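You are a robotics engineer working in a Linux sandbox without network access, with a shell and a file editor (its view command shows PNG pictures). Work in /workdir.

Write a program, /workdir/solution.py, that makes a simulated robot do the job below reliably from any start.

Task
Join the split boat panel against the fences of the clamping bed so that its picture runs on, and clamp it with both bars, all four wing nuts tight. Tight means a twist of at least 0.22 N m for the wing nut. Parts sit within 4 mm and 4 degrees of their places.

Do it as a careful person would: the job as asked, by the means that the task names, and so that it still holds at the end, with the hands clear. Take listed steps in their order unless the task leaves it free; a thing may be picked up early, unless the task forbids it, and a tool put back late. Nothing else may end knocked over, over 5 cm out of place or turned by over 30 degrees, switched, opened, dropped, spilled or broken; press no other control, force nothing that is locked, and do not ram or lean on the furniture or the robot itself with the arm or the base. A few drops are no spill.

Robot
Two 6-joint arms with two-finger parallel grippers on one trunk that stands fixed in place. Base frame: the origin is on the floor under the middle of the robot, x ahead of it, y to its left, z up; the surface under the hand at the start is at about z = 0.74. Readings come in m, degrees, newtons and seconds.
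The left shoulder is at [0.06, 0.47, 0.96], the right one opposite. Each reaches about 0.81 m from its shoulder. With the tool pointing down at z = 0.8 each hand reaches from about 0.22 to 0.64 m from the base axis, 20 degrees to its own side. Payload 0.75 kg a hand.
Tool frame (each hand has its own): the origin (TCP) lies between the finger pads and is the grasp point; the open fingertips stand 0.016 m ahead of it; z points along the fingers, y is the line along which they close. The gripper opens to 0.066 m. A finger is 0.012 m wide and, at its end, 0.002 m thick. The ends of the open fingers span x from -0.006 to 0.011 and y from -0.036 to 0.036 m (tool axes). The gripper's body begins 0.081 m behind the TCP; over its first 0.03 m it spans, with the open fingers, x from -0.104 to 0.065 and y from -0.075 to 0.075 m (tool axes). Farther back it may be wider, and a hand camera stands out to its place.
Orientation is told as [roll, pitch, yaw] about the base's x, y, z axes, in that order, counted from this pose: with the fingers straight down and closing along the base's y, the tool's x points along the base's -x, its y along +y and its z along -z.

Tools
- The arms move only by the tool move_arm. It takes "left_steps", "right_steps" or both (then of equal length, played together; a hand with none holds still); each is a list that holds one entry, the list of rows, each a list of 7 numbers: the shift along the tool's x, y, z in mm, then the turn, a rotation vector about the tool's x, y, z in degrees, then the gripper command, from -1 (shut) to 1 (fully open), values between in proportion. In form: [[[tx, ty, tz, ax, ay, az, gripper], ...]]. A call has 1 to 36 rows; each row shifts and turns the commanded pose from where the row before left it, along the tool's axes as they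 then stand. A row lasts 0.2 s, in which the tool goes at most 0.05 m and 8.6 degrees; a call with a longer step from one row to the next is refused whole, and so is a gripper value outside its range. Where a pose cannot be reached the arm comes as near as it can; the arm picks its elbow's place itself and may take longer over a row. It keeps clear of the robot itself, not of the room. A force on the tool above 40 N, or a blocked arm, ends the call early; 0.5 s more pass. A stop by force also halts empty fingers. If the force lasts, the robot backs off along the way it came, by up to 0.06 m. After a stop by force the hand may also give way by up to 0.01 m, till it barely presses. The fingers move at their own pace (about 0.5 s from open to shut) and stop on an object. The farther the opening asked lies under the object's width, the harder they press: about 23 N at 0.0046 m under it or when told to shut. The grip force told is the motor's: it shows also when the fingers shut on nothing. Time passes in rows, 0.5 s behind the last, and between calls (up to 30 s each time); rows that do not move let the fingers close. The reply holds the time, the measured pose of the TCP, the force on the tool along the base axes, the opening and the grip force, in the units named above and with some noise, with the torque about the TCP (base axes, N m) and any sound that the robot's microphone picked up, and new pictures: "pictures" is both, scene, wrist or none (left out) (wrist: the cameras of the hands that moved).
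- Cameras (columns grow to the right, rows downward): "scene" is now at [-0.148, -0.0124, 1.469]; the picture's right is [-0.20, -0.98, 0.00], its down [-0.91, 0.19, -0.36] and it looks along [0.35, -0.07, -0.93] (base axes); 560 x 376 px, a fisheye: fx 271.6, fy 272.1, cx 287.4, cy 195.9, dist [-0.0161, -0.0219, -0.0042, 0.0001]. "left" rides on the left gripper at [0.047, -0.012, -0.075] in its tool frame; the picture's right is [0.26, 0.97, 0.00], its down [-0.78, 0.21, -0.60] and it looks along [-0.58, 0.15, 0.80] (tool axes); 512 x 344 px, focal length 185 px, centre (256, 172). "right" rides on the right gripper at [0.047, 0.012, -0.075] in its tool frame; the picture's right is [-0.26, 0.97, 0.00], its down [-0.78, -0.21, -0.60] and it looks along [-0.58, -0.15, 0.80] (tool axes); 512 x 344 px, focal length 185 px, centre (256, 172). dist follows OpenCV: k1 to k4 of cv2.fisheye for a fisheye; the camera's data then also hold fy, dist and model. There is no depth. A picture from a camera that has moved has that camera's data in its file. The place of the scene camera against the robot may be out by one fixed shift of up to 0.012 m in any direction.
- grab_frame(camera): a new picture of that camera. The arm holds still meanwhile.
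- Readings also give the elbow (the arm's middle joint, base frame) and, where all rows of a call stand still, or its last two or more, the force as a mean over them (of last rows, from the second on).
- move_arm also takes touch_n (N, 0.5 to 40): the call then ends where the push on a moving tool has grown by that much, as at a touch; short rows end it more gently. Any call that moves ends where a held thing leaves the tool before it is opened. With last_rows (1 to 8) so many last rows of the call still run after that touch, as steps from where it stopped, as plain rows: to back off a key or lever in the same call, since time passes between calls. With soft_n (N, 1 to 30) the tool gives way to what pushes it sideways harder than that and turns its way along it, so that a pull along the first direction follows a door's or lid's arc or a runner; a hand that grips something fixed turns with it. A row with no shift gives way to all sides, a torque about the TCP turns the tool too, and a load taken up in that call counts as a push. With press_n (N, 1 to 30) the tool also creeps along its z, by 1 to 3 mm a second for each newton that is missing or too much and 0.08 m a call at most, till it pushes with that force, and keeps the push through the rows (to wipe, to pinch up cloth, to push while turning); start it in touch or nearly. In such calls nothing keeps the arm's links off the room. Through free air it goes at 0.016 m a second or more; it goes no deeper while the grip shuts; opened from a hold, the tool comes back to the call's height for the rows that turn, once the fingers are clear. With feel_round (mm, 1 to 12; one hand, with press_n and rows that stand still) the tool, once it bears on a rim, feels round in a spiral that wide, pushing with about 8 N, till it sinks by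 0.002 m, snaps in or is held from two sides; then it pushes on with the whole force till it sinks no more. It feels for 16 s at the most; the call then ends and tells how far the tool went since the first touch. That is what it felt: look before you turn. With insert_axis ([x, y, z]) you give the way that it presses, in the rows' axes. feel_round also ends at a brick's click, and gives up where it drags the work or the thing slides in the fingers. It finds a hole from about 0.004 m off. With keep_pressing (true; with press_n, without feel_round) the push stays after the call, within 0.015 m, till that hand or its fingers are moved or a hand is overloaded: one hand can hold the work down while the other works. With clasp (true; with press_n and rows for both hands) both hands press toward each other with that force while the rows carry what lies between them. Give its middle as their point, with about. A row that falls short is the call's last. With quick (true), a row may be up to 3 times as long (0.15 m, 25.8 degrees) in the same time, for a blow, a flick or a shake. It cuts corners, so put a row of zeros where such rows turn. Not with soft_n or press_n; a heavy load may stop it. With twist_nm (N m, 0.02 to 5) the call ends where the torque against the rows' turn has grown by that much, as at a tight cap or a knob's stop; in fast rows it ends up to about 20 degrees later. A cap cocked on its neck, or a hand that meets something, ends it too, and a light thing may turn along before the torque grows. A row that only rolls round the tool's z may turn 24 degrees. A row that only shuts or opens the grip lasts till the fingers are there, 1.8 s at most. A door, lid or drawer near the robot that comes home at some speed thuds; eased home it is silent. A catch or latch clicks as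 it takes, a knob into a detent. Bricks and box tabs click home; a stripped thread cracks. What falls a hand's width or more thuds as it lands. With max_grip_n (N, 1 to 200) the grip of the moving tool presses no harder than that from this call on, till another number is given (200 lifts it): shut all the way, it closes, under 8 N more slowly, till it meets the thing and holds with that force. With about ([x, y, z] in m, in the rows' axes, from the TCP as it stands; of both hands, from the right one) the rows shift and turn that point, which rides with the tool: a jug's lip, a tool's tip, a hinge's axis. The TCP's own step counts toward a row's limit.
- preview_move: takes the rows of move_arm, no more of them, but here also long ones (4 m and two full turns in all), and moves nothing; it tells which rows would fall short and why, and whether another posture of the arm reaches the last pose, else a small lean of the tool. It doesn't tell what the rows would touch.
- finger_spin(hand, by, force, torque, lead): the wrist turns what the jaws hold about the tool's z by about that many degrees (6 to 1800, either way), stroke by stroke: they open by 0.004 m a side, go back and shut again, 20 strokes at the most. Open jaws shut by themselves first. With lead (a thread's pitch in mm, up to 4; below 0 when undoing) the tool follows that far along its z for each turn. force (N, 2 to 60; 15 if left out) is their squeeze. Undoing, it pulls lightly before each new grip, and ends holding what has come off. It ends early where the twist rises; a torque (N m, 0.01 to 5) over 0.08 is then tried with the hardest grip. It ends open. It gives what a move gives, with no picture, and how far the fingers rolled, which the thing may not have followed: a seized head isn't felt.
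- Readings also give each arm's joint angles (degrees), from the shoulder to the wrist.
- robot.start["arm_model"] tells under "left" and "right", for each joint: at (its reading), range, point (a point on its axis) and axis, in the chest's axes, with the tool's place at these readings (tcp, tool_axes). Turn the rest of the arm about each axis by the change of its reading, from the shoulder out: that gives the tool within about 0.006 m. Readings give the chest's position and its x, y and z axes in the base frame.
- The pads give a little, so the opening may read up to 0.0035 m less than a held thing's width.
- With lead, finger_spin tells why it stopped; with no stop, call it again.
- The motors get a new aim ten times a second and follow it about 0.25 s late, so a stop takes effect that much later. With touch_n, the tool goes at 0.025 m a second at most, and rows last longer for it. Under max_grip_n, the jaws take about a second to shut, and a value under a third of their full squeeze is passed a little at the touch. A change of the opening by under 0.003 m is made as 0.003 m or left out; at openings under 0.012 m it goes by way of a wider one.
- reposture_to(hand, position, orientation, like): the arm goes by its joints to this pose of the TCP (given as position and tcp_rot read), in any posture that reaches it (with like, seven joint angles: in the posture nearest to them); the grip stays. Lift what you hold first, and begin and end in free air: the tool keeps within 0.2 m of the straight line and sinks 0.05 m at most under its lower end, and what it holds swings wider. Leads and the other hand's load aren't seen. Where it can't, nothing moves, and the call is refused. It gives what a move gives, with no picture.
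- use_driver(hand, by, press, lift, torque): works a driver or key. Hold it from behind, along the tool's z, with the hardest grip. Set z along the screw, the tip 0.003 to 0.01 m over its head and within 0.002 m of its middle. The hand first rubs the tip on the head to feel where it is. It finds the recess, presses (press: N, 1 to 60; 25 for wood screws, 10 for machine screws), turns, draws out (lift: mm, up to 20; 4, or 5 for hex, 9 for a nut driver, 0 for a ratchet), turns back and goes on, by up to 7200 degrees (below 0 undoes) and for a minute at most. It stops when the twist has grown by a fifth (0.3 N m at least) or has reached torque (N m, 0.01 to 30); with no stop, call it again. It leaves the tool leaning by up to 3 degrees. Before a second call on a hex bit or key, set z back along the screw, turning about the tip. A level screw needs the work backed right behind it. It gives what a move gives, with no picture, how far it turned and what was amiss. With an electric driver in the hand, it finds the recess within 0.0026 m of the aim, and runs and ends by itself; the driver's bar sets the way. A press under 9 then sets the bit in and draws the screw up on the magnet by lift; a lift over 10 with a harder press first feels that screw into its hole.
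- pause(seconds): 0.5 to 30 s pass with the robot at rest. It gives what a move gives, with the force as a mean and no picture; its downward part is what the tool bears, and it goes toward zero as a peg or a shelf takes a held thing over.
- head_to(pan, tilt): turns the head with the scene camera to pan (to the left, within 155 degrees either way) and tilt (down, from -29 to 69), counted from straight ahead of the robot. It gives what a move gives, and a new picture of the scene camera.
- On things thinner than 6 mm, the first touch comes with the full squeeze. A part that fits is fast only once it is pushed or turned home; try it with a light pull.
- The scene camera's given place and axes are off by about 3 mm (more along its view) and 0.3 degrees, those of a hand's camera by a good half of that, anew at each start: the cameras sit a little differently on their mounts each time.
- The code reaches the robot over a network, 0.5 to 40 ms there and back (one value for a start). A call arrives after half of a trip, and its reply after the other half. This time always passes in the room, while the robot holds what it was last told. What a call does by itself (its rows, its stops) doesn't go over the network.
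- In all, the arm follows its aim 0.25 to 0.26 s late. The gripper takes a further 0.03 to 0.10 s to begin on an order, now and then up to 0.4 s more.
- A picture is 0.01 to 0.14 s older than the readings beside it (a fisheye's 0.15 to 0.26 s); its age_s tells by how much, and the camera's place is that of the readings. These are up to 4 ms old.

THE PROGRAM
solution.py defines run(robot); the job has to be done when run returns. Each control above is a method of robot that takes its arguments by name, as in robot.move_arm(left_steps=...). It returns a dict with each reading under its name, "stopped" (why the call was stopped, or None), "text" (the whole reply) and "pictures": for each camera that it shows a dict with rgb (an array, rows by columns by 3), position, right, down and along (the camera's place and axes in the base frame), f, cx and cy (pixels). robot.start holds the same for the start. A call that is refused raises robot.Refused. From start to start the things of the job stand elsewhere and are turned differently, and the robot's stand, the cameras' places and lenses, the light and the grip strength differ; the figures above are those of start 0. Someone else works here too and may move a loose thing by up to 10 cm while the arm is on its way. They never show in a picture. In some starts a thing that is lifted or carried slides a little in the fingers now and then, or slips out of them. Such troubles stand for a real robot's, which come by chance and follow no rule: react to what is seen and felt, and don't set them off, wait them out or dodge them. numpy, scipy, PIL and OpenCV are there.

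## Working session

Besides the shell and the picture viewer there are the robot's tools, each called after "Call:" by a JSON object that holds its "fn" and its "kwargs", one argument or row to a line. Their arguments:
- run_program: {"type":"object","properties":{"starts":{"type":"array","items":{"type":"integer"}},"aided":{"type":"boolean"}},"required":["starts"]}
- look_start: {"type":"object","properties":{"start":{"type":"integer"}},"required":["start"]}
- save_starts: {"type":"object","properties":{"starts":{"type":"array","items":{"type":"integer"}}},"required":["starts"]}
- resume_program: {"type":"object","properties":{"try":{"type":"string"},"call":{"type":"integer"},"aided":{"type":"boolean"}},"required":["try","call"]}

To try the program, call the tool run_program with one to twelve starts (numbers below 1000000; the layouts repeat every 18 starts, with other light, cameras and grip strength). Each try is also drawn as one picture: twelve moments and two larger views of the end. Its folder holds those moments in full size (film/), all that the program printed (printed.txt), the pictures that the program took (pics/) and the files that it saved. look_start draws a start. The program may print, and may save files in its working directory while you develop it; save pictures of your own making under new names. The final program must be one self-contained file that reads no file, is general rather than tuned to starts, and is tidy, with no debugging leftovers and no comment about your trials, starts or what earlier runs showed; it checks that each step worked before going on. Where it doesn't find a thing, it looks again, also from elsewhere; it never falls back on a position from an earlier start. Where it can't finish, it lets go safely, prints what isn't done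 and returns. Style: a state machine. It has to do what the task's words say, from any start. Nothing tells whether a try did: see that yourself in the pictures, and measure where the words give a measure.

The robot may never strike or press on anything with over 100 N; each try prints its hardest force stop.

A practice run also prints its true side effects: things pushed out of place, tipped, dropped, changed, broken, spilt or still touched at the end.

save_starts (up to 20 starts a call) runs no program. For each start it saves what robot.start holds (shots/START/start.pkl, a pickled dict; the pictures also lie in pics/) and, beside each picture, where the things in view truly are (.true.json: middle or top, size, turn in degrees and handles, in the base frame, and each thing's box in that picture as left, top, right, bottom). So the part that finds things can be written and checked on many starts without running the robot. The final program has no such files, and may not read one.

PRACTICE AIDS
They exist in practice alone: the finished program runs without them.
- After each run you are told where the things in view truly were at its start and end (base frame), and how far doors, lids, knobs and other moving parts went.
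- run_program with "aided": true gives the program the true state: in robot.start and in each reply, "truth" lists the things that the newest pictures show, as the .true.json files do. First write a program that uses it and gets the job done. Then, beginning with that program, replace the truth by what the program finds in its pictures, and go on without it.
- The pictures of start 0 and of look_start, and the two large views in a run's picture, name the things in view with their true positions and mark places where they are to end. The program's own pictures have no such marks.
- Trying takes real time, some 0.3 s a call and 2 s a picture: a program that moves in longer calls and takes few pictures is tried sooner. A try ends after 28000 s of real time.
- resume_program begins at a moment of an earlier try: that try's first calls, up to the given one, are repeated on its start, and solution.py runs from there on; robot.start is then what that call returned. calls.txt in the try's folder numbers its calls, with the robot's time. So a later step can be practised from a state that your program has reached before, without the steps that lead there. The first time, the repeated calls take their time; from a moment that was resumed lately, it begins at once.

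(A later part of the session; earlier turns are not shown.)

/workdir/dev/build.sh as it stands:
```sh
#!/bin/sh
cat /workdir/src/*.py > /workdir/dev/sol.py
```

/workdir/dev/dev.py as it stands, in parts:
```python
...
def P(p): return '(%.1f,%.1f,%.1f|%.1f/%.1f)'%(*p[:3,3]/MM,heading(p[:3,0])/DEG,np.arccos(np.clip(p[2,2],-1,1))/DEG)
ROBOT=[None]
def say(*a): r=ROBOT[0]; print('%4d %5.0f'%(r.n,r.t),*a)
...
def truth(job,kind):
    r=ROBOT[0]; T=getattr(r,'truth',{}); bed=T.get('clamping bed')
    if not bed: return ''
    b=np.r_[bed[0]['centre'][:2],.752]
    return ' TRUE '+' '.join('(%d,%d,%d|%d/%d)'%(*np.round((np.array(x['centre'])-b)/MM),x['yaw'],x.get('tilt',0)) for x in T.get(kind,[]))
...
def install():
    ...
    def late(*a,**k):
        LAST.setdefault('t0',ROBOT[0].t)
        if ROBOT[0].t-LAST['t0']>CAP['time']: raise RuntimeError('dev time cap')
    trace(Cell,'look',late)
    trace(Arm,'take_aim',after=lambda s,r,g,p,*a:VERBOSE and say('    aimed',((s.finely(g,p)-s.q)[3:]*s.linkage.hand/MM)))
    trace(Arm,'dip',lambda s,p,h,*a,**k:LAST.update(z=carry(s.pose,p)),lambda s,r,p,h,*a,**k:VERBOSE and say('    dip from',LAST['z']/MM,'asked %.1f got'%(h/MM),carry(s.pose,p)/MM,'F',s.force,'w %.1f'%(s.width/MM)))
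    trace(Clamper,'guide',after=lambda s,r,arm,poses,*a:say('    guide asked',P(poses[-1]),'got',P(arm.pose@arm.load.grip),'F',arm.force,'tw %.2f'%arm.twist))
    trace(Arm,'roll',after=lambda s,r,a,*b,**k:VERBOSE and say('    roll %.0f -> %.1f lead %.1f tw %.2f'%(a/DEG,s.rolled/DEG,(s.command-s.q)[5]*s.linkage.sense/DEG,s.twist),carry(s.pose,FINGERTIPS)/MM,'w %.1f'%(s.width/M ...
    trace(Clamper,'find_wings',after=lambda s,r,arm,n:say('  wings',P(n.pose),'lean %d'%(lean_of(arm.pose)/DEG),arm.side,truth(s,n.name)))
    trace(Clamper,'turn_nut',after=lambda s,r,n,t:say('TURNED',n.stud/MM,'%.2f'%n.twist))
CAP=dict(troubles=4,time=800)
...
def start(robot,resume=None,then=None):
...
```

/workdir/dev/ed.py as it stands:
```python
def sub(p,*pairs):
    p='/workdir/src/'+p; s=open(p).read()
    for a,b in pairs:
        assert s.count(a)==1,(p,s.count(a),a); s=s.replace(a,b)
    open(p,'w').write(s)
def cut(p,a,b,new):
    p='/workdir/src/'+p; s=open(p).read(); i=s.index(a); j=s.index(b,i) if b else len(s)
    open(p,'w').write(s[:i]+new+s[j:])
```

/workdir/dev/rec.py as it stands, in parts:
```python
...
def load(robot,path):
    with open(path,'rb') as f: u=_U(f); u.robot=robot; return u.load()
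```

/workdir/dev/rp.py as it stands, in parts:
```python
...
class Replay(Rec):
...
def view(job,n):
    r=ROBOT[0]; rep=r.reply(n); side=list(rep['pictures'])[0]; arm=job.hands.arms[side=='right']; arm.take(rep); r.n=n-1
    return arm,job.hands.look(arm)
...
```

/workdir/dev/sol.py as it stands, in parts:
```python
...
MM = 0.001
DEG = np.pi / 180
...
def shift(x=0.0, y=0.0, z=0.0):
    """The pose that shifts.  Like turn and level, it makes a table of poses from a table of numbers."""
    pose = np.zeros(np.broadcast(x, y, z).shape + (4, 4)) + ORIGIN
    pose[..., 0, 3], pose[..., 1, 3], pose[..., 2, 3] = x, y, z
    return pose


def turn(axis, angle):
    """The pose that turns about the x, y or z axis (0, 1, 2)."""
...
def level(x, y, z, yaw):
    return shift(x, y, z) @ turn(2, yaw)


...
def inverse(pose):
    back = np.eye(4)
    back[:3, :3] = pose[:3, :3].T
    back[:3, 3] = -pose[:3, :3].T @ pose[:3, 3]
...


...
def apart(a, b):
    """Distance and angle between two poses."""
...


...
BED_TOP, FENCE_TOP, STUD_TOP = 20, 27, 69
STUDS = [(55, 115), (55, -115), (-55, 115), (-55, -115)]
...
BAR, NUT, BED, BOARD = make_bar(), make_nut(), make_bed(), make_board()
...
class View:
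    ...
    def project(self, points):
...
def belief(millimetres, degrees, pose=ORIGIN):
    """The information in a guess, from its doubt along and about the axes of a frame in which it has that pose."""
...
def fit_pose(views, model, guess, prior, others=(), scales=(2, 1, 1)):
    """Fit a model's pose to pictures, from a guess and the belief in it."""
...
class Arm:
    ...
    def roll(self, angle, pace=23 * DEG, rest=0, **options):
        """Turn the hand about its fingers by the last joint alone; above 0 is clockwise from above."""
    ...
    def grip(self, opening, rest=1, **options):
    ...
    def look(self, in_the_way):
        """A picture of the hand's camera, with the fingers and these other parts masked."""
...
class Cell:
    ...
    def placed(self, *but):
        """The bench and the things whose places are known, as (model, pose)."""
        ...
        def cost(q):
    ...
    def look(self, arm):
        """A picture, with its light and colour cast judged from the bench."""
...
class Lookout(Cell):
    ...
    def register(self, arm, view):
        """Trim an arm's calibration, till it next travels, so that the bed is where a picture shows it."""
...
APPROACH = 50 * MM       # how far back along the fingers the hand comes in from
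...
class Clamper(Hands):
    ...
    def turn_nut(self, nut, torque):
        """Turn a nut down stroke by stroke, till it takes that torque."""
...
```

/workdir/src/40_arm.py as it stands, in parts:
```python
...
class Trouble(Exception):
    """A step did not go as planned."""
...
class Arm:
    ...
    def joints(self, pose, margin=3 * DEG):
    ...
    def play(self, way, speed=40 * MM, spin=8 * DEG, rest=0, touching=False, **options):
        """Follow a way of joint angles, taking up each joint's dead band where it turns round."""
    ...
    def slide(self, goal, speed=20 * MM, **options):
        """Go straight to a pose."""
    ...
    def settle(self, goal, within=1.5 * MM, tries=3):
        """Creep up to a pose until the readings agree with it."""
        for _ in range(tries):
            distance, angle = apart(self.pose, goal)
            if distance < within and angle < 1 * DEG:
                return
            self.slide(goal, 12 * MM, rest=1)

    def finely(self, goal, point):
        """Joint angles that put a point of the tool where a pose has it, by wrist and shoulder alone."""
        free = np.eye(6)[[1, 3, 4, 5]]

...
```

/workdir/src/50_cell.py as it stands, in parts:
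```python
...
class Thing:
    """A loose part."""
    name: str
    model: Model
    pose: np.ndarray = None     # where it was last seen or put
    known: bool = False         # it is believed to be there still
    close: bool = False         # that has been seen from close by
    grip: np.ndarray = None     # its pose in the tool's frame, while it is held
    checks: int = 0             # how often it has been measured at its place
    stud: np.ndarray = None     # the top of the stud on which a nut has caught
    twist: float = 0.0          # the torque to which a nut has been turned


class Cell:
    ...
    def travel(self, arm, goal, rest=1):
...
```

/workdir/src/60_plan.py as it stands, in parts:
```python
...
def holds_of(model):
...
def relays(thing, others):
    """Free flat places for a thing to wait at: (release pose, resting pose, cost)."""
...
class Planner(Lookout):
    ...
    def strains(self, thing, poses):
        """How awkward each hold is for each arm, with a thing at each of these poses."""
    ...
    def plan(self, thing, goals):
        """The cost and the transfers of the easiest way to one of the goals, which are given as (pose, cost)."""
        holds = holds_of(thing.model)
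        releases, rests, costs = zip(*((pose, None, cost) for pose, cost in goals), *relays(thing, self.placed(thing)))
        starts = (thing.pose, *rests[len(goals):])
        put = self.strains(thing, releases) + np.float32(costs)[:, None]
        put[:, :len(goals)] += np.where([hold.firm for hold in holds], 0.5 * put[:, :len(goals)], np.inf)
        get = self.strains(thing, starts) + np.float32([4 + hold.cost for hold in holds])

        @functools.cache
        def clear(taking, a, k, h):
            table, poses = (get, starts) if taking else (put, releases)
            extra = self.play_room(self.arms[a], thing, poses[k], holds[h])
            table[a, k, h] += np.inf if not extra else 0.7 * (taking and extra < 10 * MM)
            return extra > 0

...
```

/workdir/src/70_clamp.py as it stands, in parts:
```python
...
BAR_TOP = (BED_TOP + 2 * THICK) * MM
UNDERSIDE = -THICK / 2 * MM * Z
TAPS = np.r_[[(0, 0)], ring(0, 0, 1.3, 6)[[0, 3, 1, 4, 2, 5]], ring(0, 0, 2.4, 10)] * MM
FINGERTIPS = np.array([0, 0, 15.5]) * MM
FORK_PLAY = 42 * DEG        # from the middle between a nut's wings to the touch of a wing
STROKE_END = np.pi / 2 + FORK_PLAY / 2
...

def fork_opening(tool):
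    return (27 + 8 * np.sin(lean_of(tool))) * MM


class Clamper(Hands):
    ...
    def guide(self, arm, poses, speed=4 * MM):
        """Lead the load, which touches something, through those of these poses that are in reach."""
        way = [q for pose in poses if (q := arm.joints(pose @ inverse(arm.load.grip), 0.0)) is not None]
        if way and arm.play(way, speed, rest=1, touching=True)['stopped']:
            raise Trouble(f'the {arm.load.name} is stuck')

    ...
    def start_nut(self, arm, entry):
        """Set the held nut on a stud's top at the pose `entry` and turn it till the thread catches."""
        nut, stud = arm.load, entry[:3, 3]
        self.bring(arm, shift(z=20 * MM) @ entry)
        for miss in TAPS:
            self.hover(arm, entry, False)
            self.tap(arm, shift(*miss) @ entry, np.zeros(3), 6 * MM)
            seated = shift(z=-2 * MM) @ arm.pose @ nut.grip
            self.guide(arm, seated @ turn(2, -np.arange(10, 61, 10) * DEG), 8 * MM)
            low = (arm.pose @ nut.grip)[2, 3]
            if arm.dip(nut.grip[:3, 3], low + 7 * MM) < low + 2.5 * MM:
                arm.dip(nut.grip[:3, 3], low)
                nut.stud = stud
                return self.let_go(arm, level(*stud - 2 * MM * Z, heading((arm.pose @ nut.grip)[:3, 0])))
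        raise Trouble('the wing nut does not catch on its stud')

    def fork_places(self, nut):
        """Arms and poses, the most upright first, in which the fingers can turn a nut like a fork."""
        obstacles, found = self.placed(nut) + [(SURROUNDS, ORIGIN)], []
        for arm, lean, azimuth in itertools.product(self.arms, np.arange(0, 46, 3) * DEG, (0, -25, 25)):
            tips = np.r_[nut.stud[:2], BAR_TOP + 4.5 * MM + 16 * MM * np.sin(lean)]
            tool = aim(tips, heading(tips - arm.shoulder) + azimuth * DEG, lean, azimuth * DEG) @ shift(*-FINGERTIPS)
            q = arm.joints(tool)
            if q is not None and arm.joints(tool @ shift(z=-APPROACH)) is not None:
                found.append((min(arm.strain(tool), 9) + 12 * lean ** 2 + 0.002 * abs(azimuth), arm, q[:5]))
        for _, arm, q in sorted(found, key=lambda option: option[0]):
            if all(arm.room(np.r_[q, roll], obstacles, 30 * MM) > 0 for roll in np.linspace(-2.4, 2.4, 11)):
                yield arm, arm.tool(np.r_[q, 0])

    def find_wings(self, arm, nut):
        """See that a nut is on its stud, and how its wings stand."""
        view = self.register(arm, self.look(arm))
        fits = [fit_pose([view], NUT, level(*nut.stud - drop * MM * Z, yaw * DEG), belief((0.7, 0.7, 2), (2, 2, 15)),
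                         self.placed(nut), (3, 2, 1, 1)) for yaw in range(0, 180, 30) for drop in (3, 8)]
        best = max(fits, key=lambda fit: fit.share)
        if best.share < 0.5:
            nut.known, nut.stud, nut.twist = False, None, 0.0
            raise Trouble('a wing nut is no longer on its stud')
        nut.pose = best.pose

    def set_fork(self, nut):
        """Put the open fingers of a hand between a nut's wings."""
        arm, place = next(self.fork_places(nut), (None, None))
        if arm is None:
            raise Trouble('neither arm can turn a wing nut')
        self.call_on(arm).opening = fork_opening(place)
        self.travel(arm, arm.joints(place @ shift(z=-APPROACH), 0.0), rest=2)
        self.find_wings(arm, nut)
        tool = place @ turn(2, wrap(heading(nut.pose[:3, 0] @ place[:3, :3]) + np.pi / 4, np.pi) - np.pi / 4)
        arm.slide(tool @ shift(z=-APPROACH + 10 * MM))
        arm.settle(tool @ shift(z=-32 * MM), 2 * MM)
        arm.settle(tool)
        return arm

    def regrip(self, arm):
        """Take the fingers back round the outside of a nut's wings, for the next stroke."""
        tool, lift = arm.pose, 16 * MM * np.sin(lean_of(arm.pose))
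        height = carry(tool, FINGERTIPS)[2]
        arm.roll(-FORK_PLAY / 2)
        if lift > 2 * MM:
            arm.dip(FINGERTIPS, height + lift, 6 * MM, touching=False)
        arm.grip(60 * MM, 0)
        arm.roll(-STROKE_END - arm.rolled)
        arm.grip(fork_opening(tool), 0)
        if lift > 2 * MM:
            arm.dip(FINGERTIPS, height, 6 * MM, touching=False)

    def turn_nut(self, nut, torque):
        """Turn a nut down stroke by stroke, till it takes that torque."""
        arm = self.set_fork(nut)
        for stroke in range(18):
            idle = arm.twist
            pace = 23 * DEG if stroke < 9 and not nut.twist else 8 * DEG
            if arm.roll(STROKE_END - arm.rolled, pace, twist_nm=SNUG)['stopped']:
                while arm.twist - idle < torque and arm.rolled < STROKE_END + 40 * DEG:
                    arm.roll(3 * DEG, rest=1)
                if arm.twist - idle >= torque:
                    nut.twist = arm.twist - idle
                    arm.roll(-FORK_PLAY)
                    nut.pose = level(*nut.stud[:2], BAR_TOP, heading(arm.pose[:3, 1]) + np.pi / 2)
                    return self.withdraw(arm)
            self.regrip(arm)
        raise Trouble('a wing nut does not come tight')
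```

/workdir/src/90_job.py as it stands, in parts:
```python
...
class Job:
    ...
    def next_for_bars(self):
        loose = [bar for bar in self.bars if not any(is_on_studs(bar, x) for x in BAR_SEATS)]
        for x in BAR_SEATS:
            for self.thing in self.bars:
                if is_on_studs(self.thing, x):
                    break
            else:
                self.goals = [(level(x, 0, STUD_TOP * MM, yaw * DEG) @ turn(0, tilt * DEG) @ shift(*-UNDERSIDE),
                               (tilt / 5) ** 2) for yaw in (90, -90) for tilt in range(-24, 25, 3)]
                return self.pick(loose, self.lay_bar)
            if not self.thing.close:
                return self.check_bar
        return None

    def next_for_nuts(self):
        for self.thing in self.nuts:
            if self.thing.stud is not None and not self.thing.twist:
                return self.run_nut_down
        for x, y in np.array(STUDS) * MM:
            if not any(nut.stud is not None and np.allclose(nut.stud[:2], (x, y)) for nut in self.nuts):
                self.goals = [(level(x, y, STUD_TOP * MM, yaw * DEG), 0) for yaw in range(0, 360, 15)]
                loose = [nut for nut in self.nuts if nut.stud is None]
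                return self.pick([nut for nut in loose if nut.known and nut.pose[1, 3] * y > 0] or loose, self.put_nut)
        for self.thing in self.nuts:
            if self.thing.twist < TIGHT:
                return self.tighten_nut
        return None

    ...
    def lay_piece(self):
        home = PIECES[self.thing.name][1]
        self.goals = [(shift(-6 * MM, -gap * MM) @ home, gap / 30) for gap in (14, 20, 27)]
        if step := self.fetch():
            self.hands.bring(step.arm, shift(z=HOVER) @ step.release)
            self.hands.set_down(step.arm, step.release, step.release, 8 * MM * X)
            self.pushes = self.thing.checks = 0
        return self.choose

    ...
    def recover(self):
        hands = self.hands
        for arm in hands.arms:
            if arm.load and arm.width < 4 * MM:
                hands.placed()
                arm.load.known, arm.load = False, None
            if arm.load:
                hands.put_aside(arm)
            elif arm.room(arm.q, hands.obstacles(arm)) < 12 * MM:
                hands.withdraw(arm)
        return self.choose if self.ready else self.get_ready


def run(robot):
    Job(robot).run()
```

```bash
cd /workdir/dev; cat > e2.py <<'E'
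from ed import *
sub('60_plan.py',
('''        """The cost and the transfers of the easiest way to one of the goals, which are given as (pose, cost)."""
        holds = holds_of(thing.model)
        releases, rests, costs = zip(*((pose, None, cost) for pose, cost in goals), *relays(thing, self.placed(thing)))
        starts = (thing.pose, *rests[len(goals):])
        put = self.strains(thing, releases) + np.float32(costs)[:, None]
        put[:, :len(goals)] += np.where([hold.firm for hold in holds], 0.5 * put[:, :len(goals)], np.inf)
''','''        """The cost and the transfers of the easiest way to one of the goals.

        A goal is a list of poses through which the thing is led in one hold, and a cost.
        """
        holds = holds_of(thing.model)
        releases, rests, costs = zip(*((way[0], None, cost) for way, cost in goals), *relays(thing, self.placed(thing)))
        starts = (thing.pose, *rests[len(goals):])
        put = self.strains(thing, releases)
        worst = np.max([self.strains(thing, poses) for poses in zip(*(way for way, _ in goals))], 0)
        put[:, :len(goals)] += np.where([hold.firm for hold in holds], 0.5 * worst, np.inf)
        put += np.float32(costs)[:, None]
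'''))
sub('90_job.py',
('''[(level(x, 0, STUD_TOP * MM, yaw * DEG) @ turn(0, tilt * DEG) @ shift(*-UNDERSIDE),
''','''[([level(x, 0, STUD_TOP * MM, yaw * DEG) @ turn(0, tilt * DEG) @ shift(*-UNDERSIDE)],
'''),
('''[(level(x, y, STUD_TOP * MM, yaw * DEG), 0) for yaw in range(0, 360, 15)]''','''[(level(x, y, STUD_TOP * MM, yaw * DEG - FIRST_TURN), 0) for yaw in range(0, 360, 15)]'''),
('''[(shift(-6 * MM, -gap * MM) @ home, gap / 30) for''','''[([shift(-6 * MM, -gap * MM) @ home], gap / 30) for'''),
('''            if arm.load and arm.width < 4 * MM:
                hands.placed()
                arm.load.known, arm.load = False, None
''','''            if arm.load and arm.width < 4 * MM:
                hands.placed()
                arm.load.known, arm.load, state = False, None, self.search
'''),
('''        hands = self.hands
        for arm''','''        hands, state = self.hands, self.choose if self.ready else self.get_ready
        for arm'''),
('''        return self.choose if self.ready else self.get_ready


def''','''        return state


def'''))
sub('70_clamp.py',
('''FINGERTIPS =''','''FIRST_TURN = np.arange(0, 61, 15) * DEG     # of a nut in the fingers that set it on
FINGERTIPS ='''),
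('''            seated = shift(z=-2 * MM) @ arm.pose @ nut.grip
            self.guide(arm, seated @ turn(2, -np.arange(10, 61, 10) * DEG), 8 * MM)
''','''            seated = shift(z=-3 * MM) @ arm.pose @ nut.grip
            self.guide(arm, seated @ turn(2, -FIRST_TURN[1:]), 8 * MM)
'''),
('''        way = [q for pose in poses if (q := arm.joints(pose @ inverse(arm.load.grip), 0.0)) is not None]
        if way and arm.play(way, speed, rest=1, touching=True)['stopped']:
''','''        way = [arm.q]
        for pose in poses:
            q = arm.joints(pose @ inverse(arm.load.grip), 0.0)
            if q is not None and np.abs(q - way[-1]).max() < 90 * DEG:
                way.append(q)
        if arm.play(way, speed, rest=1, touching=True)['stopped']:
'''))
sub('40_arm.py',
('''            self.slide(goal, 12 * MM, rest=1)

''','''            self.slide(goal, 12 * MM, rest=1)
        if apart(self.pose, goal)[0] > 7 * MM:
            raise Trouble(f'the {self.side} hand is held up')

'''))
E
python3 e2.py && sh build.sh; cd ..; grep -n "^ *3[34][0-9] " runs/021_start41/out.txt | head -3 | cut -c1-100; ls runs/021_start41/*.ck | tr '\n' ' '; head -5 runs/021_start41/calls.txt; grep -n "" runs/021_start41/calls.txt | sed -n '335,342p' | cut -c1-150
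```

```text
38: 330   541     settle [ 0.57 -0.13  0.35] 0.4
39: 332   543     settle [ 0.32  0.12 -1.03] 0.1
40: 333   544   let go (-149.9,193.7,3.8|-90.2/24.0)
runs/021_start41/c274.ck runs/021_start41/c280.ck runs/021_start41/c296.ck runs/021_start41/c300.ck runs/021_start41/c315.ck runs/021_start41/c319.ck runs/021_start41/c335.ck runs/021_start41/c339.ck runs/021_start41/c359.ck runs/021_start41/c363.ck runs/021_start41/c390.ck runs/021_start41/c394.ck runs/021_start41/c408.ck runs/021_start41/c412.ck 1 2.8 s move_arm
2 5.0 s move_arm
3 6.1 s head_to
4 10.5 s move_arm
5 10.5 s grab_frame
335:335 546.0 s move_arm
336:336 549.7 s move_arm
337:337 549.7 s grab_frame
338:338 553.2 s move_arm
339:339 553.3 s grab_frame
340:340 560.0 s move_arm
341:341 564.3 s move_arm
342:342 564.3 s grab_frame
```

```bash
cd /workdir; cat > solution.py <<'E'
import sys; sys.path.insert(0,'/workdir/dev')
import dev
from dev import *
def then(job):
    for p in job.pieces: p.checks=4
    nut=[n for n in job.nuts if not n.known and n.pose is not None and n.pose[2,3]>0.05][0]
    nut.known=True; nut.stud=np.array([55,115,69])*MM; nut.pose=level(*nut.stud-2*MM*Z,0)
    job.hands.turn_nut(nut,SNUG)
def run(robot):
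    dev.CAP.update(troubles=2,time=330)
    dev.start(robot,resume=('021_start41',359),then=then)
E
```

```text
(no output)
```

Call:
{"fn": "resume_program", "kwargs": {
  "try": "021_start41",
  "call": 359,
  "aided": true
}}

```text
start 41: the program ran to its end; ended at 589 s after 2 calls; force stops 0; side effects: none; picture: runs/022_start41/film.png
truly, at the start (base frame, m): sun piece middle [0.528, -0.433, 0.762], turned -90.0 degrees; red sail piece middle [0.528, 0.066, 0.762], turned -90.0 degrees; white sail piece middle [0.528, -0.35, 0.762], turned -90.0 degrees; sprig piece middle [0.528, 0.152, 0.762], turned -90.0 degrees; clamping bar middle [0.368, 0.015, 0.762], turned -90.0 degrees; clamping bar middle [0.368, -0.305, 0.762], turned -90.0 degrees; wing nut middle [0.592, 0.239, 0.761], turned -5.0 degrees; wing nut middle [0.393, 0.198, 0.761], turned 128.0 degrees; wing nut middle [0.44, -0.506, 0.761], turned -177.0 degrees; clamping bed middle [0.523, -0.145, 0.786], turned -90.0 degrees; clamp work board middle [0.493, -0.145, 0.749], turned -90.0 degrees; blue work t-shirt middle [0.532, 0.402, 0.784], its own corners (two of the hem, then the upper outer ends) [[0.626, 0.41, 0.744], [0.522, 0.383, 0.742], [0.613, 0.531, 0.752], [0.601, 0.343, 0.741]], the middle of its top edge [0.422, 0.434, 0.744], 12% lying open
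truly, at the end (base frame, m): sun piece middle [0.519, -0.084, 0.782], turned -89.0 degrees; red sail piece middle [0.52, -0.121, 0.782], turned -89.0 degrees; white sail piece middle [0.521, -0.164, 0.782], turned -89.0 degrees; sprig piece middle [0.521, -0.203, 0.782], turned -89.0 degrees; clamping bar middle [0.465, -0.146, 0.802], turned 91.0 degrees; clamping bar middle [0.576, -0.144, 0.802], turned 91.0 degrees; wing nut middle [0.574, -0.029, 0.831], turned 11.0 degrees; wing nut middle [0.44, -0.507, 0.761], turned -176.0 degrees; clamping bed middle [0.52, -0.145, 0.786], turned -89.0 degrees; clamp work board middle [0.491, -0.145, 0.749], turned -90.0 degrees; clamp leaflet middle [0.774, -0.136, 0.873], turned -90.0 degrees; blue work t-shirt middle [0.532, 0.402, 0.784], its own corners (two of the hem, then the upper outer ends) [[0.626, 0.41, 0.744], [0.522, 0.383, 0.742], [0.613, 0.531, 0.752], [0.601, 0.343, 0.741]], the middle of its top edge [0.422, 0.434, 0.744], 12% lying open; folded work t-shirt middle [0.513, 0.746, 0.769], turned -89.0 degrees; folded work t-shirt middle [0.53, 0.751, 0.749], turned -91.0 degrees
```

```bash
cd /workdir; cut -c1-230 runs/022_start41/out.txt
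```

```text
 361   589   register [ 0.14 -0.15 -0.12  0.14 -0.02  0.09] s0.55 n89
Traceback (most recent call last):
  File "/workdir/dev/rec.py", line 21, in recorded
    try: yield r
         ^^^^^^^
  File "/workdir/dev/dev.py", line 67, in start
    (then or (lambda j:j.run(j.choose)))(job)
    ~~~~~~~~~~~~~~~~~~~~~~~~~~~~~~~~~~~~^^^^^
  File "solution.py", line 8, in then
    job.hands.turn_nut(nut,SNUG)
    ~~~~~~~~~~~~~~~~~~^^^^^^^^^^
  File "/workdir/dev/dev.py", line 12, in g
    r=f(s,*a,**k)
  File "/workdir/dev/sol.py", line 1772, in turn_nut
    arm = self.set_fork(nut)
  File "/workdir/dev/sol.py", line 1750, in set_fork
    self.find_wings(arm, nut)
    ~~~~~~~~~~~~~~~^^^^^^^^^^
  File "/workdir/dev/dev.py", line 12, in g
    r=f(s,*a,**k)
  File "/workdir/dev/sol.py", line 1740, in find_wings
    raise Trouble('a wing nut is no longer on its stud')
sol.Trouble: a wing nut is no longer on its stud
real 5 cpu 1
```

```bash
cd /workdir/dev; cat o5.py; ls ../runs/022_start41/pics; cat > q2.py <<'E'
from rp import *
import rp
r=Replay('022_start41',359); ROBOT[0]=r
job=load(r,'/workdir/runs/021_start41/c359.ck')
arm,v=view(job,361)
h=job.hands; v=h.register(arm,v)
nut=[n for n in job.nuts if not n.known and n.pose is not None and n.pose[2,3]>0.05][0]
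stud=np.array([55,115,69])*MM
fits = [fit_pose([v], NUT, level(*stud - drop * MM * Z, yaw * DEG), belief((0.7, 0.7, 2), (2, 2, 15)), h.placed(nut), (3, 2, 1, 1)) for yaw in range(0, 180, 30) for drop in (3, 8)]
for f in fits: print(P(f.pose),f.share,f.count)
print(v.project(stud), v.pose[:3,3]/MM)
im=v.rgb.copy(); im[~v.free]//=2
cv2.imwrite('/workdir/v/a.png',cv2.resize(im[...,::-1],None,fx=2,fy=2))
E
python3 q2.py
```

```text
from rp import *
ims=[]
run='019_start41'
def zoom(v,m,p,others,R=42,S=6):
    c=v.project(carry(p,NUT_MIDDLE)).astype(int)
    px=np.stack(np.meshgrid(np.arange(c[0]-R,c[0]+R,1/S),np.arange(c[1]-R,c[1]+R,1/S)),-1)
    im=(v.sample(px,.3).clip(0,255)/255)**.7*255; im=im.astype(np.uint8)[...,::-1].copy()
    e=find_edges(v,m,p,others,1,3); uv=v.project(carry(p,e.points))
    for a,b,q in zip(uv,e.pixels,e.quality):
        A,B=[tuple(((x-c+R)*S).round().astype(int)) for x in (a,b)]
        cv2.circle(im,A,2,(255,0,0),-1); cv2.line(im,A,B,(0,int(255*q),int(255*(1-q))),1)
    return im
if __name__=='__main__':
  for n,near in ((281,(68,395)),(287,(-138,336)),(317,(68,395)),(334,(-138,335)),(279,(68,395)),(285,(-138,335))):
    job=at(run,n); h=job.hands; arm,v=view(job,n)
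    t=min((t for t in job.nuts if t.pose is not None),key=lambda t:np.linalg.norm(t.pose[:2,3]/MM-near))
    f=sol.fit_pose([v],t.model,t.pose,belief(4,8),h.placed(t),(3,2,1,1)); print(P(t.pose),P(f.pose),F())
    ims.append(zoom(v,t.model,f.pose,h.placed(t)))
  cv2.imwrite('/workdir/v/a.png',mont(ims,3))
406_right.json
406_right.png
 361   589   register [ 0.27  0.48 -0.17  0.02 -0.04  0.16] s0.46 n90
(54.4,115.6,65.1|2.4/2.5) 0.4154625303175489 46.94726592588302
(54.5,116.4,63.6|5.1/2.9) 0.4861397367280911 53.96151077681811
(54.8,115.3,66.6|29.2/0.9) 0.2643509662723099 29.3429572562264
(55.0,114.9,60.8|21.5/0.2) 0.2371348687239101 25.13629608473447
(55.1,114.9,65.7|33.8/0.2) 0.21105236771057084 22.160498609609938
(55.2,114.8,61.3|57.2/0.4) 0.2680435385790371 29.48478924369408
(55.0,115.0,66.1|94.8/0.6) 0.22273931013233628 25.392281355086336
(55.2,115.4,63.2|103.1/1.1) 0.2649240998531955 30.731195582970674
(54.5,115.3,64.9|108.3/1.0) 0.31112420341274794 37.6460286129425
(54.9,115.5,63.4|108.3/0.9) 0.30369662581664264 36.13989847218048
(55.0,114.8,65.6|169.8/0.6) 0.16240504179238138 19.163794931501002
(55.3,115.0,62.3|174.5/0.2) 0.2549460804841412 28.808907094707955
[257.67 110.16] [-36.37  58.91 178.94]
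```

View /workdir/v/a.png

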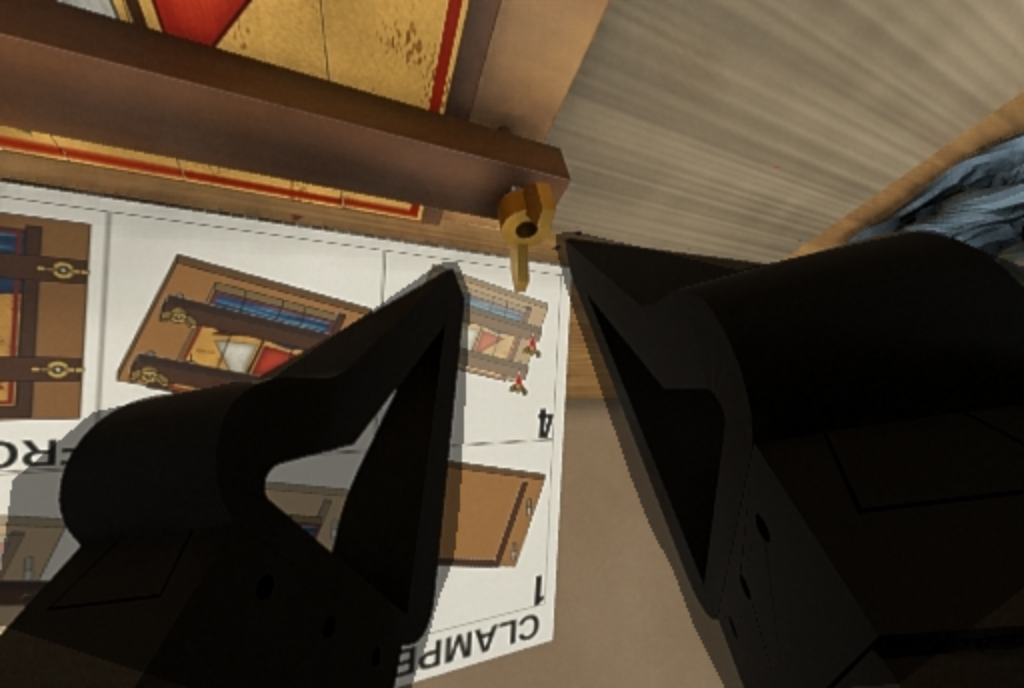

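```bash
cd /workdir/dev; cat > e2.py <<'E'
from ed import *
sub('50_cell.py',('''    stud: np.ndarray = None     # the top of the stud on which a nut has caught
''',''))
sub('70_clamp.py',
('''def fork_opening(tool):''','''def stud_under(nut):
    """The place of the stud on which a nut sits; None for a loose nut."""
    if nut.known and nut.pose[2, 2] > 0.9 and nut.pose[2, 3] > BAR_TOP - 6 * MM:
        return next((stud for stud in STUDS if np.linalg.norm(nut.pose[:2, 3] / MM - stud) < 5), None)
    return None


def fork_opening(tool):'''),
('''                nut.stud = stud
''',''),
('''np.r_[nut.stud[:2], BAR_TOP''','''np.r_[np.multiply(stud_under(nut), MM), BAR_TOP'''),
('''        fits = [fit_pose([view], NUT, level(*nut.stud - drop * MM * Z, yaw * DEG), belief((0.7, 0.7, 2), (2, 2, 15)),
                         self.placed(nut), (3, 2, 1, 1)) for yaw in range(0, 180, 30) for drop in (3, 8)]
''','''        x, y = np.multiply(stud_under(nut), MM)
        fits = [fit_pose([view], NUT, level(x, y, BAR_TOP + height * MM, yaw * DEG), belief((1, 1, 2), (2, 2, 15)),
                         self.placed(nut), (3, 2, 1, 1)) for yaw in range(0, 180, 30) for height in (1, 6)]
'''),
('''            nut.known, nut.stud, nut.twist = False, None, 0.0
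''','''            nut.known, nut.twist = False, 0.0
'''),
('''        self.travel(arm, arm.joints(place @ shift(z=-APPROACH), 0.0), rest=2)
        self.find_wings(arm, nut)
''','''        self.travel(arm, arm.joints(place @ shift(z=-APPROACH) @ turn(2, -2.4), 0.0), rest=2)
        self.find_wings(arm, nut)
'''),
('''level(*nut.stud[:2], BAR_TOP, heading''','''level(*nut.pose[:2, 3], BAR_TOP, heading'''))
sub('90_job.py',
('''if self.thing.stud is not None and not self.thing.twist:''','''if stud_under(self.thing) and not self.thing.twist:'''),
('''        for x, y in np.array(STUDS) * MM:
            if not any(nut.stud is not None and np.allclose(nut.stud[:2], (x, y)) for nut in self.nuts):
                self.goals = [(level(x, y, STUD_TOP * MM, yaw * DEG - FIRST_TURN), 0) for yaw in range(0, 360, 15)]
                loose = [nut for nut in self.nuts if nut.stud is None]
''','''        for x, y in STUDS:
            if (x, y) not in map(stud_under, self.nuts):
                self.goals = [(level(x * MM, y * MM, STUD_TOP * MM, yaw * DEG - FIRST_TURN), 0) for yaw in range(0, 360, 15)]
                loose = [nut for nut in self.nuts if not stud_under(nut)]
'''))
E
python3 e2.py && sh build.sh; sed -i "s/n.stud\/MM/stud_under(n)/; s/say('  wings',P(n.pose),/say('  wings',P(n.pose),F(),/" dev.py; cd ..; sed -i 's/nut.stud=np.array(\[55,115,69\])\*MM; nut.pose=level(\*nut.stud-2\*MM\*Z,0)/nut.pose=level(.055,.115,.067,0)/' solution.py
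```

```text
(no output)
```

Call:
{"fn": "resume_program", "kwargs": {
  "try": "021_start41",
  "call": 359,
  "aided": true
}}

```text
start 41: the program ran to its end; ended at 603 s after 8 calls; force stops 0; side effects: none; picture: runs/023_start41/film.png
truly, at the start (base frame, m): sun piece middle [0.528, -0.433, 0.762], turned -90.0 degrees; red sail piece middle [0.528, 0.066, 0.762], turned -90.0 degrees; white sail piece middle [0.528, -0.35, 0.762], turned -90.0 degrees; sprig piece middle [0.528, 0.152, 0.762], turned -90.0 degrees; clamping bar middle [0.368, 0.015, 0.762], turned -90.0 degrees; clamping bar middle [0.368, -0.305, 0.762], turned -90.0 degrees; wing nut middle [0.592, 0.239, 0.761], turned -5.0 degrees; wing nut middle [0.393, 0.198, 0.761], turned 128.0 degrees; wing nut middle [0.44, -0.506, 0.761], turned -177.0 degrees; clamping bed middle [0.523, -0.145, 0.786], turned -90.0 degrees; clamp work board middle [0.493, -0.145, 0.749], turned -90.0 degrees; blue work t-shirt middle [0.532, 0.402, 0.784], its own corners (two of the hem, then the upper outer ends) [[0.626, 0.41, 0.744], [0.522, 0.383, 0.742], [0.613, 0.531, 0.752], [0.601, 0.343, 0.741]], the middle of its top edge [0.422, 0.434, 0.744], 12% lying open
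truly, at the end (base frame, m): sun piece middle [0.519, -0.084, 0.782], turned -89.0 degrees; red sail piece middle [0.52, -0.121, 0.782], turned -89.0 degrees; white sail piece middle [0.521, -0.164, 0.782], turned -89.0 degrees; sprig piece middle [0.521, -0.203, 0.782], turned -89.0 degrees; clamping bar middle [0.465, -0.146, 0.802], turned 91.0 degrees; clamping bar middle [0.575, -0.143, 0.802], turned 91.0 degrees; wing nut middle [0.37, -0.143, 0.764], turned 3.0 degrees; wing nut middle [0.574, -0.029, 0.831], turned -5.0 degrees; wing nut middle [0.44, -0.507, 0.761], turned -176.0 degrees; clamping bed middle [0.52, -0.145, 0.786], turned -89.0 degrees; clamp work board middle [0.491, -0.145, 0.749], turned -90.0 degrees; clamp leaflet middle [0.774, -0.136, 0.873], turned -90.0 degrees; blue work t-shirt middle [0.532, 0.402, 0.784], its own corners (two of the hem, then the upper outer ends) [[0.626, 0.41, 0.744], [0.522, 0.383, 0.742], [0.613, 0.531, 0.752], [0.601, 0.343, 0.741]], the middle of its top edge [0.422, 0.434, 0.744], 12% lying open; folded work t-shirt middle [0.513, 0.746, 0.769], turned -89.0 degrees; folded work t-shirt middle [0.53, 0.751, 0.749], turned -91.0 degrees
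```

```bash
cd /workdir; cut -c1-200 runs/023_start41/out.txt
```

```text
 361   592   register [-4.14 -0.08 -1.24  0.24  0.14  0.28] s0.76 n238
 361   592   wings (54.6,115.5,68.5|10.5/0.3) s0.47 n61 lean 27 right  TRUE (-150,2,12|3/0) (54,116,79|11/0) (-80,-362,9|-176/90)
 363   598     settle [-0.86 -0.39  1.12] 0.2
 364   600     settle [ 0.2   0.99 -1.05] 0.3
 365   601     roll 83 -> 109.9 lead 1.1 tw 0.18 [ 51.4  123.26  71.9 ] w 31.2
 366   602     roll -21 -> 90.8 lead -0.7 tw -0.03 [ 54.77 118.08  71.58] w 31.0
 367   603     dip from [ 54.77 118.08  71.58] asked 79.3 got [ 54.35 117.36  72.12] F [10.5  9.8 -3.9] w 31.0
Traceback (most recent call last):
  File "/workdir/dev/rec.py", line 21, in recorded
    try: yield r
         ^^^^^^^
  File "/workdir/dev/dev.py", line 67, in start
    (then or (lambda j:j.run(j.choose)))(job)
    ~~~~~~~~~~~~~~~~~~~~~~~~~~~~~~~~~~~~^^^^^
  File "solution.py", line 8, in then
    job.hands.turn_nut(nut,SNUG)
    ~~~~~~~~~~~~~~~~~~^^^^^^^^^^
  File "/workdir/dev/dev.py", line 12, in g
    r=f(s,*a,**k)
  File "/workdir/dev/sol.py", line 1790, in turn_nut
    self.regrip(arm)
    ~~~~~~~~~~~^^^^^
  File "/workdir/dev/sol.py", line 1770, in regrip
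    arm.grip(60 * MM, 0)
    ~~~~~~~~^^^^^^^^^^^^
  File "/workdir/dev/sol.py", line 1020, in grip
    return self.send([self.command] * (1 + rest), **options)
           ~~~~~~~~~^^^^^^^^^^^^^^^^^^^^^^^^^^^^^^^^^^^^^^^^
  File "/workdir/dev/sol.py", line 960, in send
    return reply
           ^^^^^
UnboundLocalError: cannot access local variable 'reply' where it is not associated with a value
real 27 cpu 1
```

```bash
cd /workdir/dev; cat > e2.py <<'E'
from ed import *
sub('70_clamp.py',
('''arm.grip(60 * MM, 0)''','''arm.grip(60 * MM)'''),
('''arm.grip(fork_opening(tool), 0)''','''arm.grip(fork_opening(tool))'''),
('''MM), BAR_TOP + 4.5 * MM + 16''','''MM), nut.pose[2, 3] + 4.5 * MM + 16'''),
)
E
python3 e2.py && sh build.sh; cd ..; cat > solution.py <<'E'
import sys; sys.path.insert(0,'/workdir/dev')
import dev
from dev import *
def then(job):
    h=job.hands
    nut=[n for n in job.nuts if not n.known and n.pose is not None and n.pose[2,3]>0.05][0]
    nut.known=True; nut.pose=level(.055,.115,.067,0)
    arm=h.set_fork(nut)
    for stroke in range(2):
        while arm.rolled<STROKE_END-10*DEG:
            arm.roll(22*DEG); h.look(arm); say(truth(h,'wing nut'))
        h.regrip(arm)
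def run(robot):
    dev.CAP.update(troubles=2,time=330)
    dev.start(robot,resume=('021_start41',359),then=then)
E
```

```text
(no output)
```

Call:
{"fn": "resume_program", "kwargs": {
  "try": "021_start41",
  "call": 359,
  "aided": true
}}

```text
start 41: the program ran to its end; ended at 626 s after 46 calls; force stops 0; side effects: none; picture: runs/024_start41/film.png
truly, at the start (base frame, m): sun piece middle [0.528, -0.433, 0.762], turned -90.0 degrees; red sail piece middle [0.528, 0.066, 0.762], turned -90.0 degrees; white sail piece middle [0.528, -0.35, 0.762], turned -90.0 degrees; sprig piece middle [0.528, 0.152, 0.762], turned -90.0 degrees; clamping bar middle [0.368, 0.015, 0.762], turned -90.0 degrees; clamping bar middle [0.368, -0.305, 0.762], turned -90.0 degrees; wing nut middle [0.592, 0.239, 0.761], turned -5.0 degrees; wing nut middle [0.393, 0.198, 0.761], turned 128.0 degrees; wing nut middle [0.44, -0.506, 0.761], turned -177.0 degrees; clamping bed middle [0.523, -0.145, 0.786], turned -90.0 degrees; clamp work board middle [0.493, -0.145, 0.749], turned -90.0 degrees; blue work t-shirt middle [0.532, 0.402, 0.784], its own corners (two of the hem, then the upper outer ends) [[0.626, 0.41, 0.744], [0.522, 0.383, 0.742], [0.613, 0.531, 0.752], [0.601, 0.343, 0.741]], the middle of its top edge [0.422, 0.434, 0.744], 12% lying open
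truly, at the end (base frame, m): sun piece middle [0.519, -0.084, 0.782], turned -89.0 degrees; red sail piece middle [0.52, -0.121, 0.782], turned -89.0 degrees; white sail piece middle [0.521, -0.164, 0.782], turned -89.0 degrees; sprig piece middle [0.521, -0.203, 0.782], turned -89.0 degrees; clamping bar middle [0.465, -0.146, 0.802], turned 91.0 degrees; clamping bar middle [0.576, -0.144, 0.802], turned 91.0 degrees; wing nut middle [0.37, -0.143, 0.764], turned 3.0 degrees; wing nut middle [0.574, -0.029, 0.831], turned 160.0 degrees; wing nut middle [0.44, -0.507, 0.761], turned -176.0 degrees; clamping bed middle [0.52, -0.145, 0.786], turned -89.0 degrees; clamp work board middle [0.491, -0.145, 0.749], turned -90.0 degrees; clamp leaflet middle [0.774, -0.136, 0.873], turned -90.0 degrees; blue work t-shirt middle [0.532, 0.402, 0.784], its own corners (two of the hem, then the upper outer ends) [[0.626, 0.41, 0.744], [0.522, 0.383, 0.742], [0.613, 0.531, 0.752], [0.601, 0.343, 0.741]], the middle of its top edge [0.422, 0.434, 0.744], 12% lying open; folded work t-shirt middle [0.513, 0.746, 0.769], turned -89.0 degrees; folded work t-shirt middle [0.53, 0.751, 0.749], turned -91.0 degrees
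```

```bash
cd /workdir; cut -c1-200 runs/024_start41/out.txt | sed 's/(-150,2,12|3\/0)//; s/(-80,-36.,9|-176\/90)//'
```

```text
 361   592   register [-4.02  0.04 -1.51  0.28  0.12  0.3 ] s0.76 n240
 361   592   wings (54.6,115.5,68.3|10.6/0.2) s0.54 n67 lean 27 right  TRUE  (54,116,79|11/0) 
 363   598     settle [-1.41 -0.32 -1.34] 0.3
 365   601     settle [ 0.52 -0.71 -0.51] 0.3
 366   601     roll 22 -> 48.6 lead 0.6 tw 0.05 [ 54.48 115.72  78.21] w 31.0
 367   601  TRUE  (54,116,79|11/0) 
 368   602     roll 22 -> 70.7 lead 0.5 tw -0.03 [ 54.91 116.15  78.58] w 31.0
 369   602  TRUE  (54,116,79|11/0) 
 370   603     roll 22 -> 92.4 lead 0.8 tw 0.10 [ 54.79 115.82  78.03] w 31.4
 371   603  TRUE  (54,116,79|2/0) 
 372   604     roll 22 -> 114.6 lead 0.7 tw 0.08 [ 52.65 119.43  77.95] w 31.4
 373   604  TRUE  (54,116,79|-16/0) 
 374   604     roll -21 -> 95.0 lead -0.8 tw 0.02 [ 52.76 118.41  77.84] w 31.0
 375   606     dip from [ 52.76 118.41  77.84] asked 85.3 got [ 53.16 118.01  80.14] F [10.2  8.7 -3.8] w 31.0
 377   609     roll -206 -> -110.2 lead -1.2 tw 0.00 [ 54.71 117.62  83.23] w 60.0
 379   611     dip from [ 54.3  117.94  83.44] asked 78.0 got [ 54.84 117.86  84.31] F [-5.  -4.9  1.4] w 31.0
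 380   611     roll 22 -> -89.7 lead 0.4 tw 0.05 [ 53.78 118.23  83.08] w 31.0
 381   611  TRUE  (54,116,79|-16/0) 
 382   612     roll 22 -> -67.6 lead 0.2 tw 0.03 [ 54.32 119.72  82.84] w 31.2
 383   612  TRUE  (54,116,79|-25/0) 
 384   613     roll 22 -> -45.5 lead 0.2 tw 0.11 [ 54.94 119.5   83.45] w 31.2
 385   613  TRUE  (54,116,79|-52/0) 
 386   614     roll 22 -> -24.2 lead 0.9 tw 0.10 [ 56.28 120.78  86.11] w 31.3
 387   614  TRUE  (54,116,79|-68/0) 
 388   615     roll 22 -> -2.0 lead 0.6 tw 0.18 [ 58.04 120.51  89.44] w 31.0
 389   615  TRUE  (54,116,79|-87/0) 
 390   616     roll 22 -> 19.5 lead 1.2 tw 0.10 [ 59.79 118.91  92.13] w 30.7
 391   616  TRUE  (54,116,79|-104/0) 
 392   616     roll 22 -> 42.1 lead 0.6 tw 0.05 [ 59.56 116.27  89.45] w 31.0
 393   616  TRUE  (54,116,79|-129/0) 
 394   617     roll 22 -> 64.0 lead 0.6 tw 0.01 [ 58.72 114.79  86.21] w 31.1
 395   617  TRUE  (54,116,79|-149/0) 
 396   618     roll 22 -> 85.7 lead 1.0 tw 0.11 [ 58.89 113.3   85.5 ] w 31.4
 397   618  TRUE  (54,116,79|-171/0) 
 398   619     roll 22 -> 107.6 lead 1.0 tw 0.07 [ 58.29 112.79  83.38] w 31.1
 399   619  TRUE  (54,116,79|160/0) 
 400   619     roll -21 -> 88.5 lead -0.8 tw 0.00 [ 56.86 115.57  82.99] w 31.0
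 401   620     dip from [ 56.86 115.57  82.99] asked 90.7 got [ 56.16 115.92  84.12] F [21.9 17.4 -2.2] w 31.0
 403   624     roll -199 -> -110.5 lead -0.7 tw -0.02 [ 55.76 116.25  83.74] w 60.0
 405   626     dip from [ 55.64 116.11  84.57] asked 83.4 got [ 55.86 116.54  85.22] F [-6.1 -6.   2.2] w 31.0
 405   626 END
real 87 cpu 1
```

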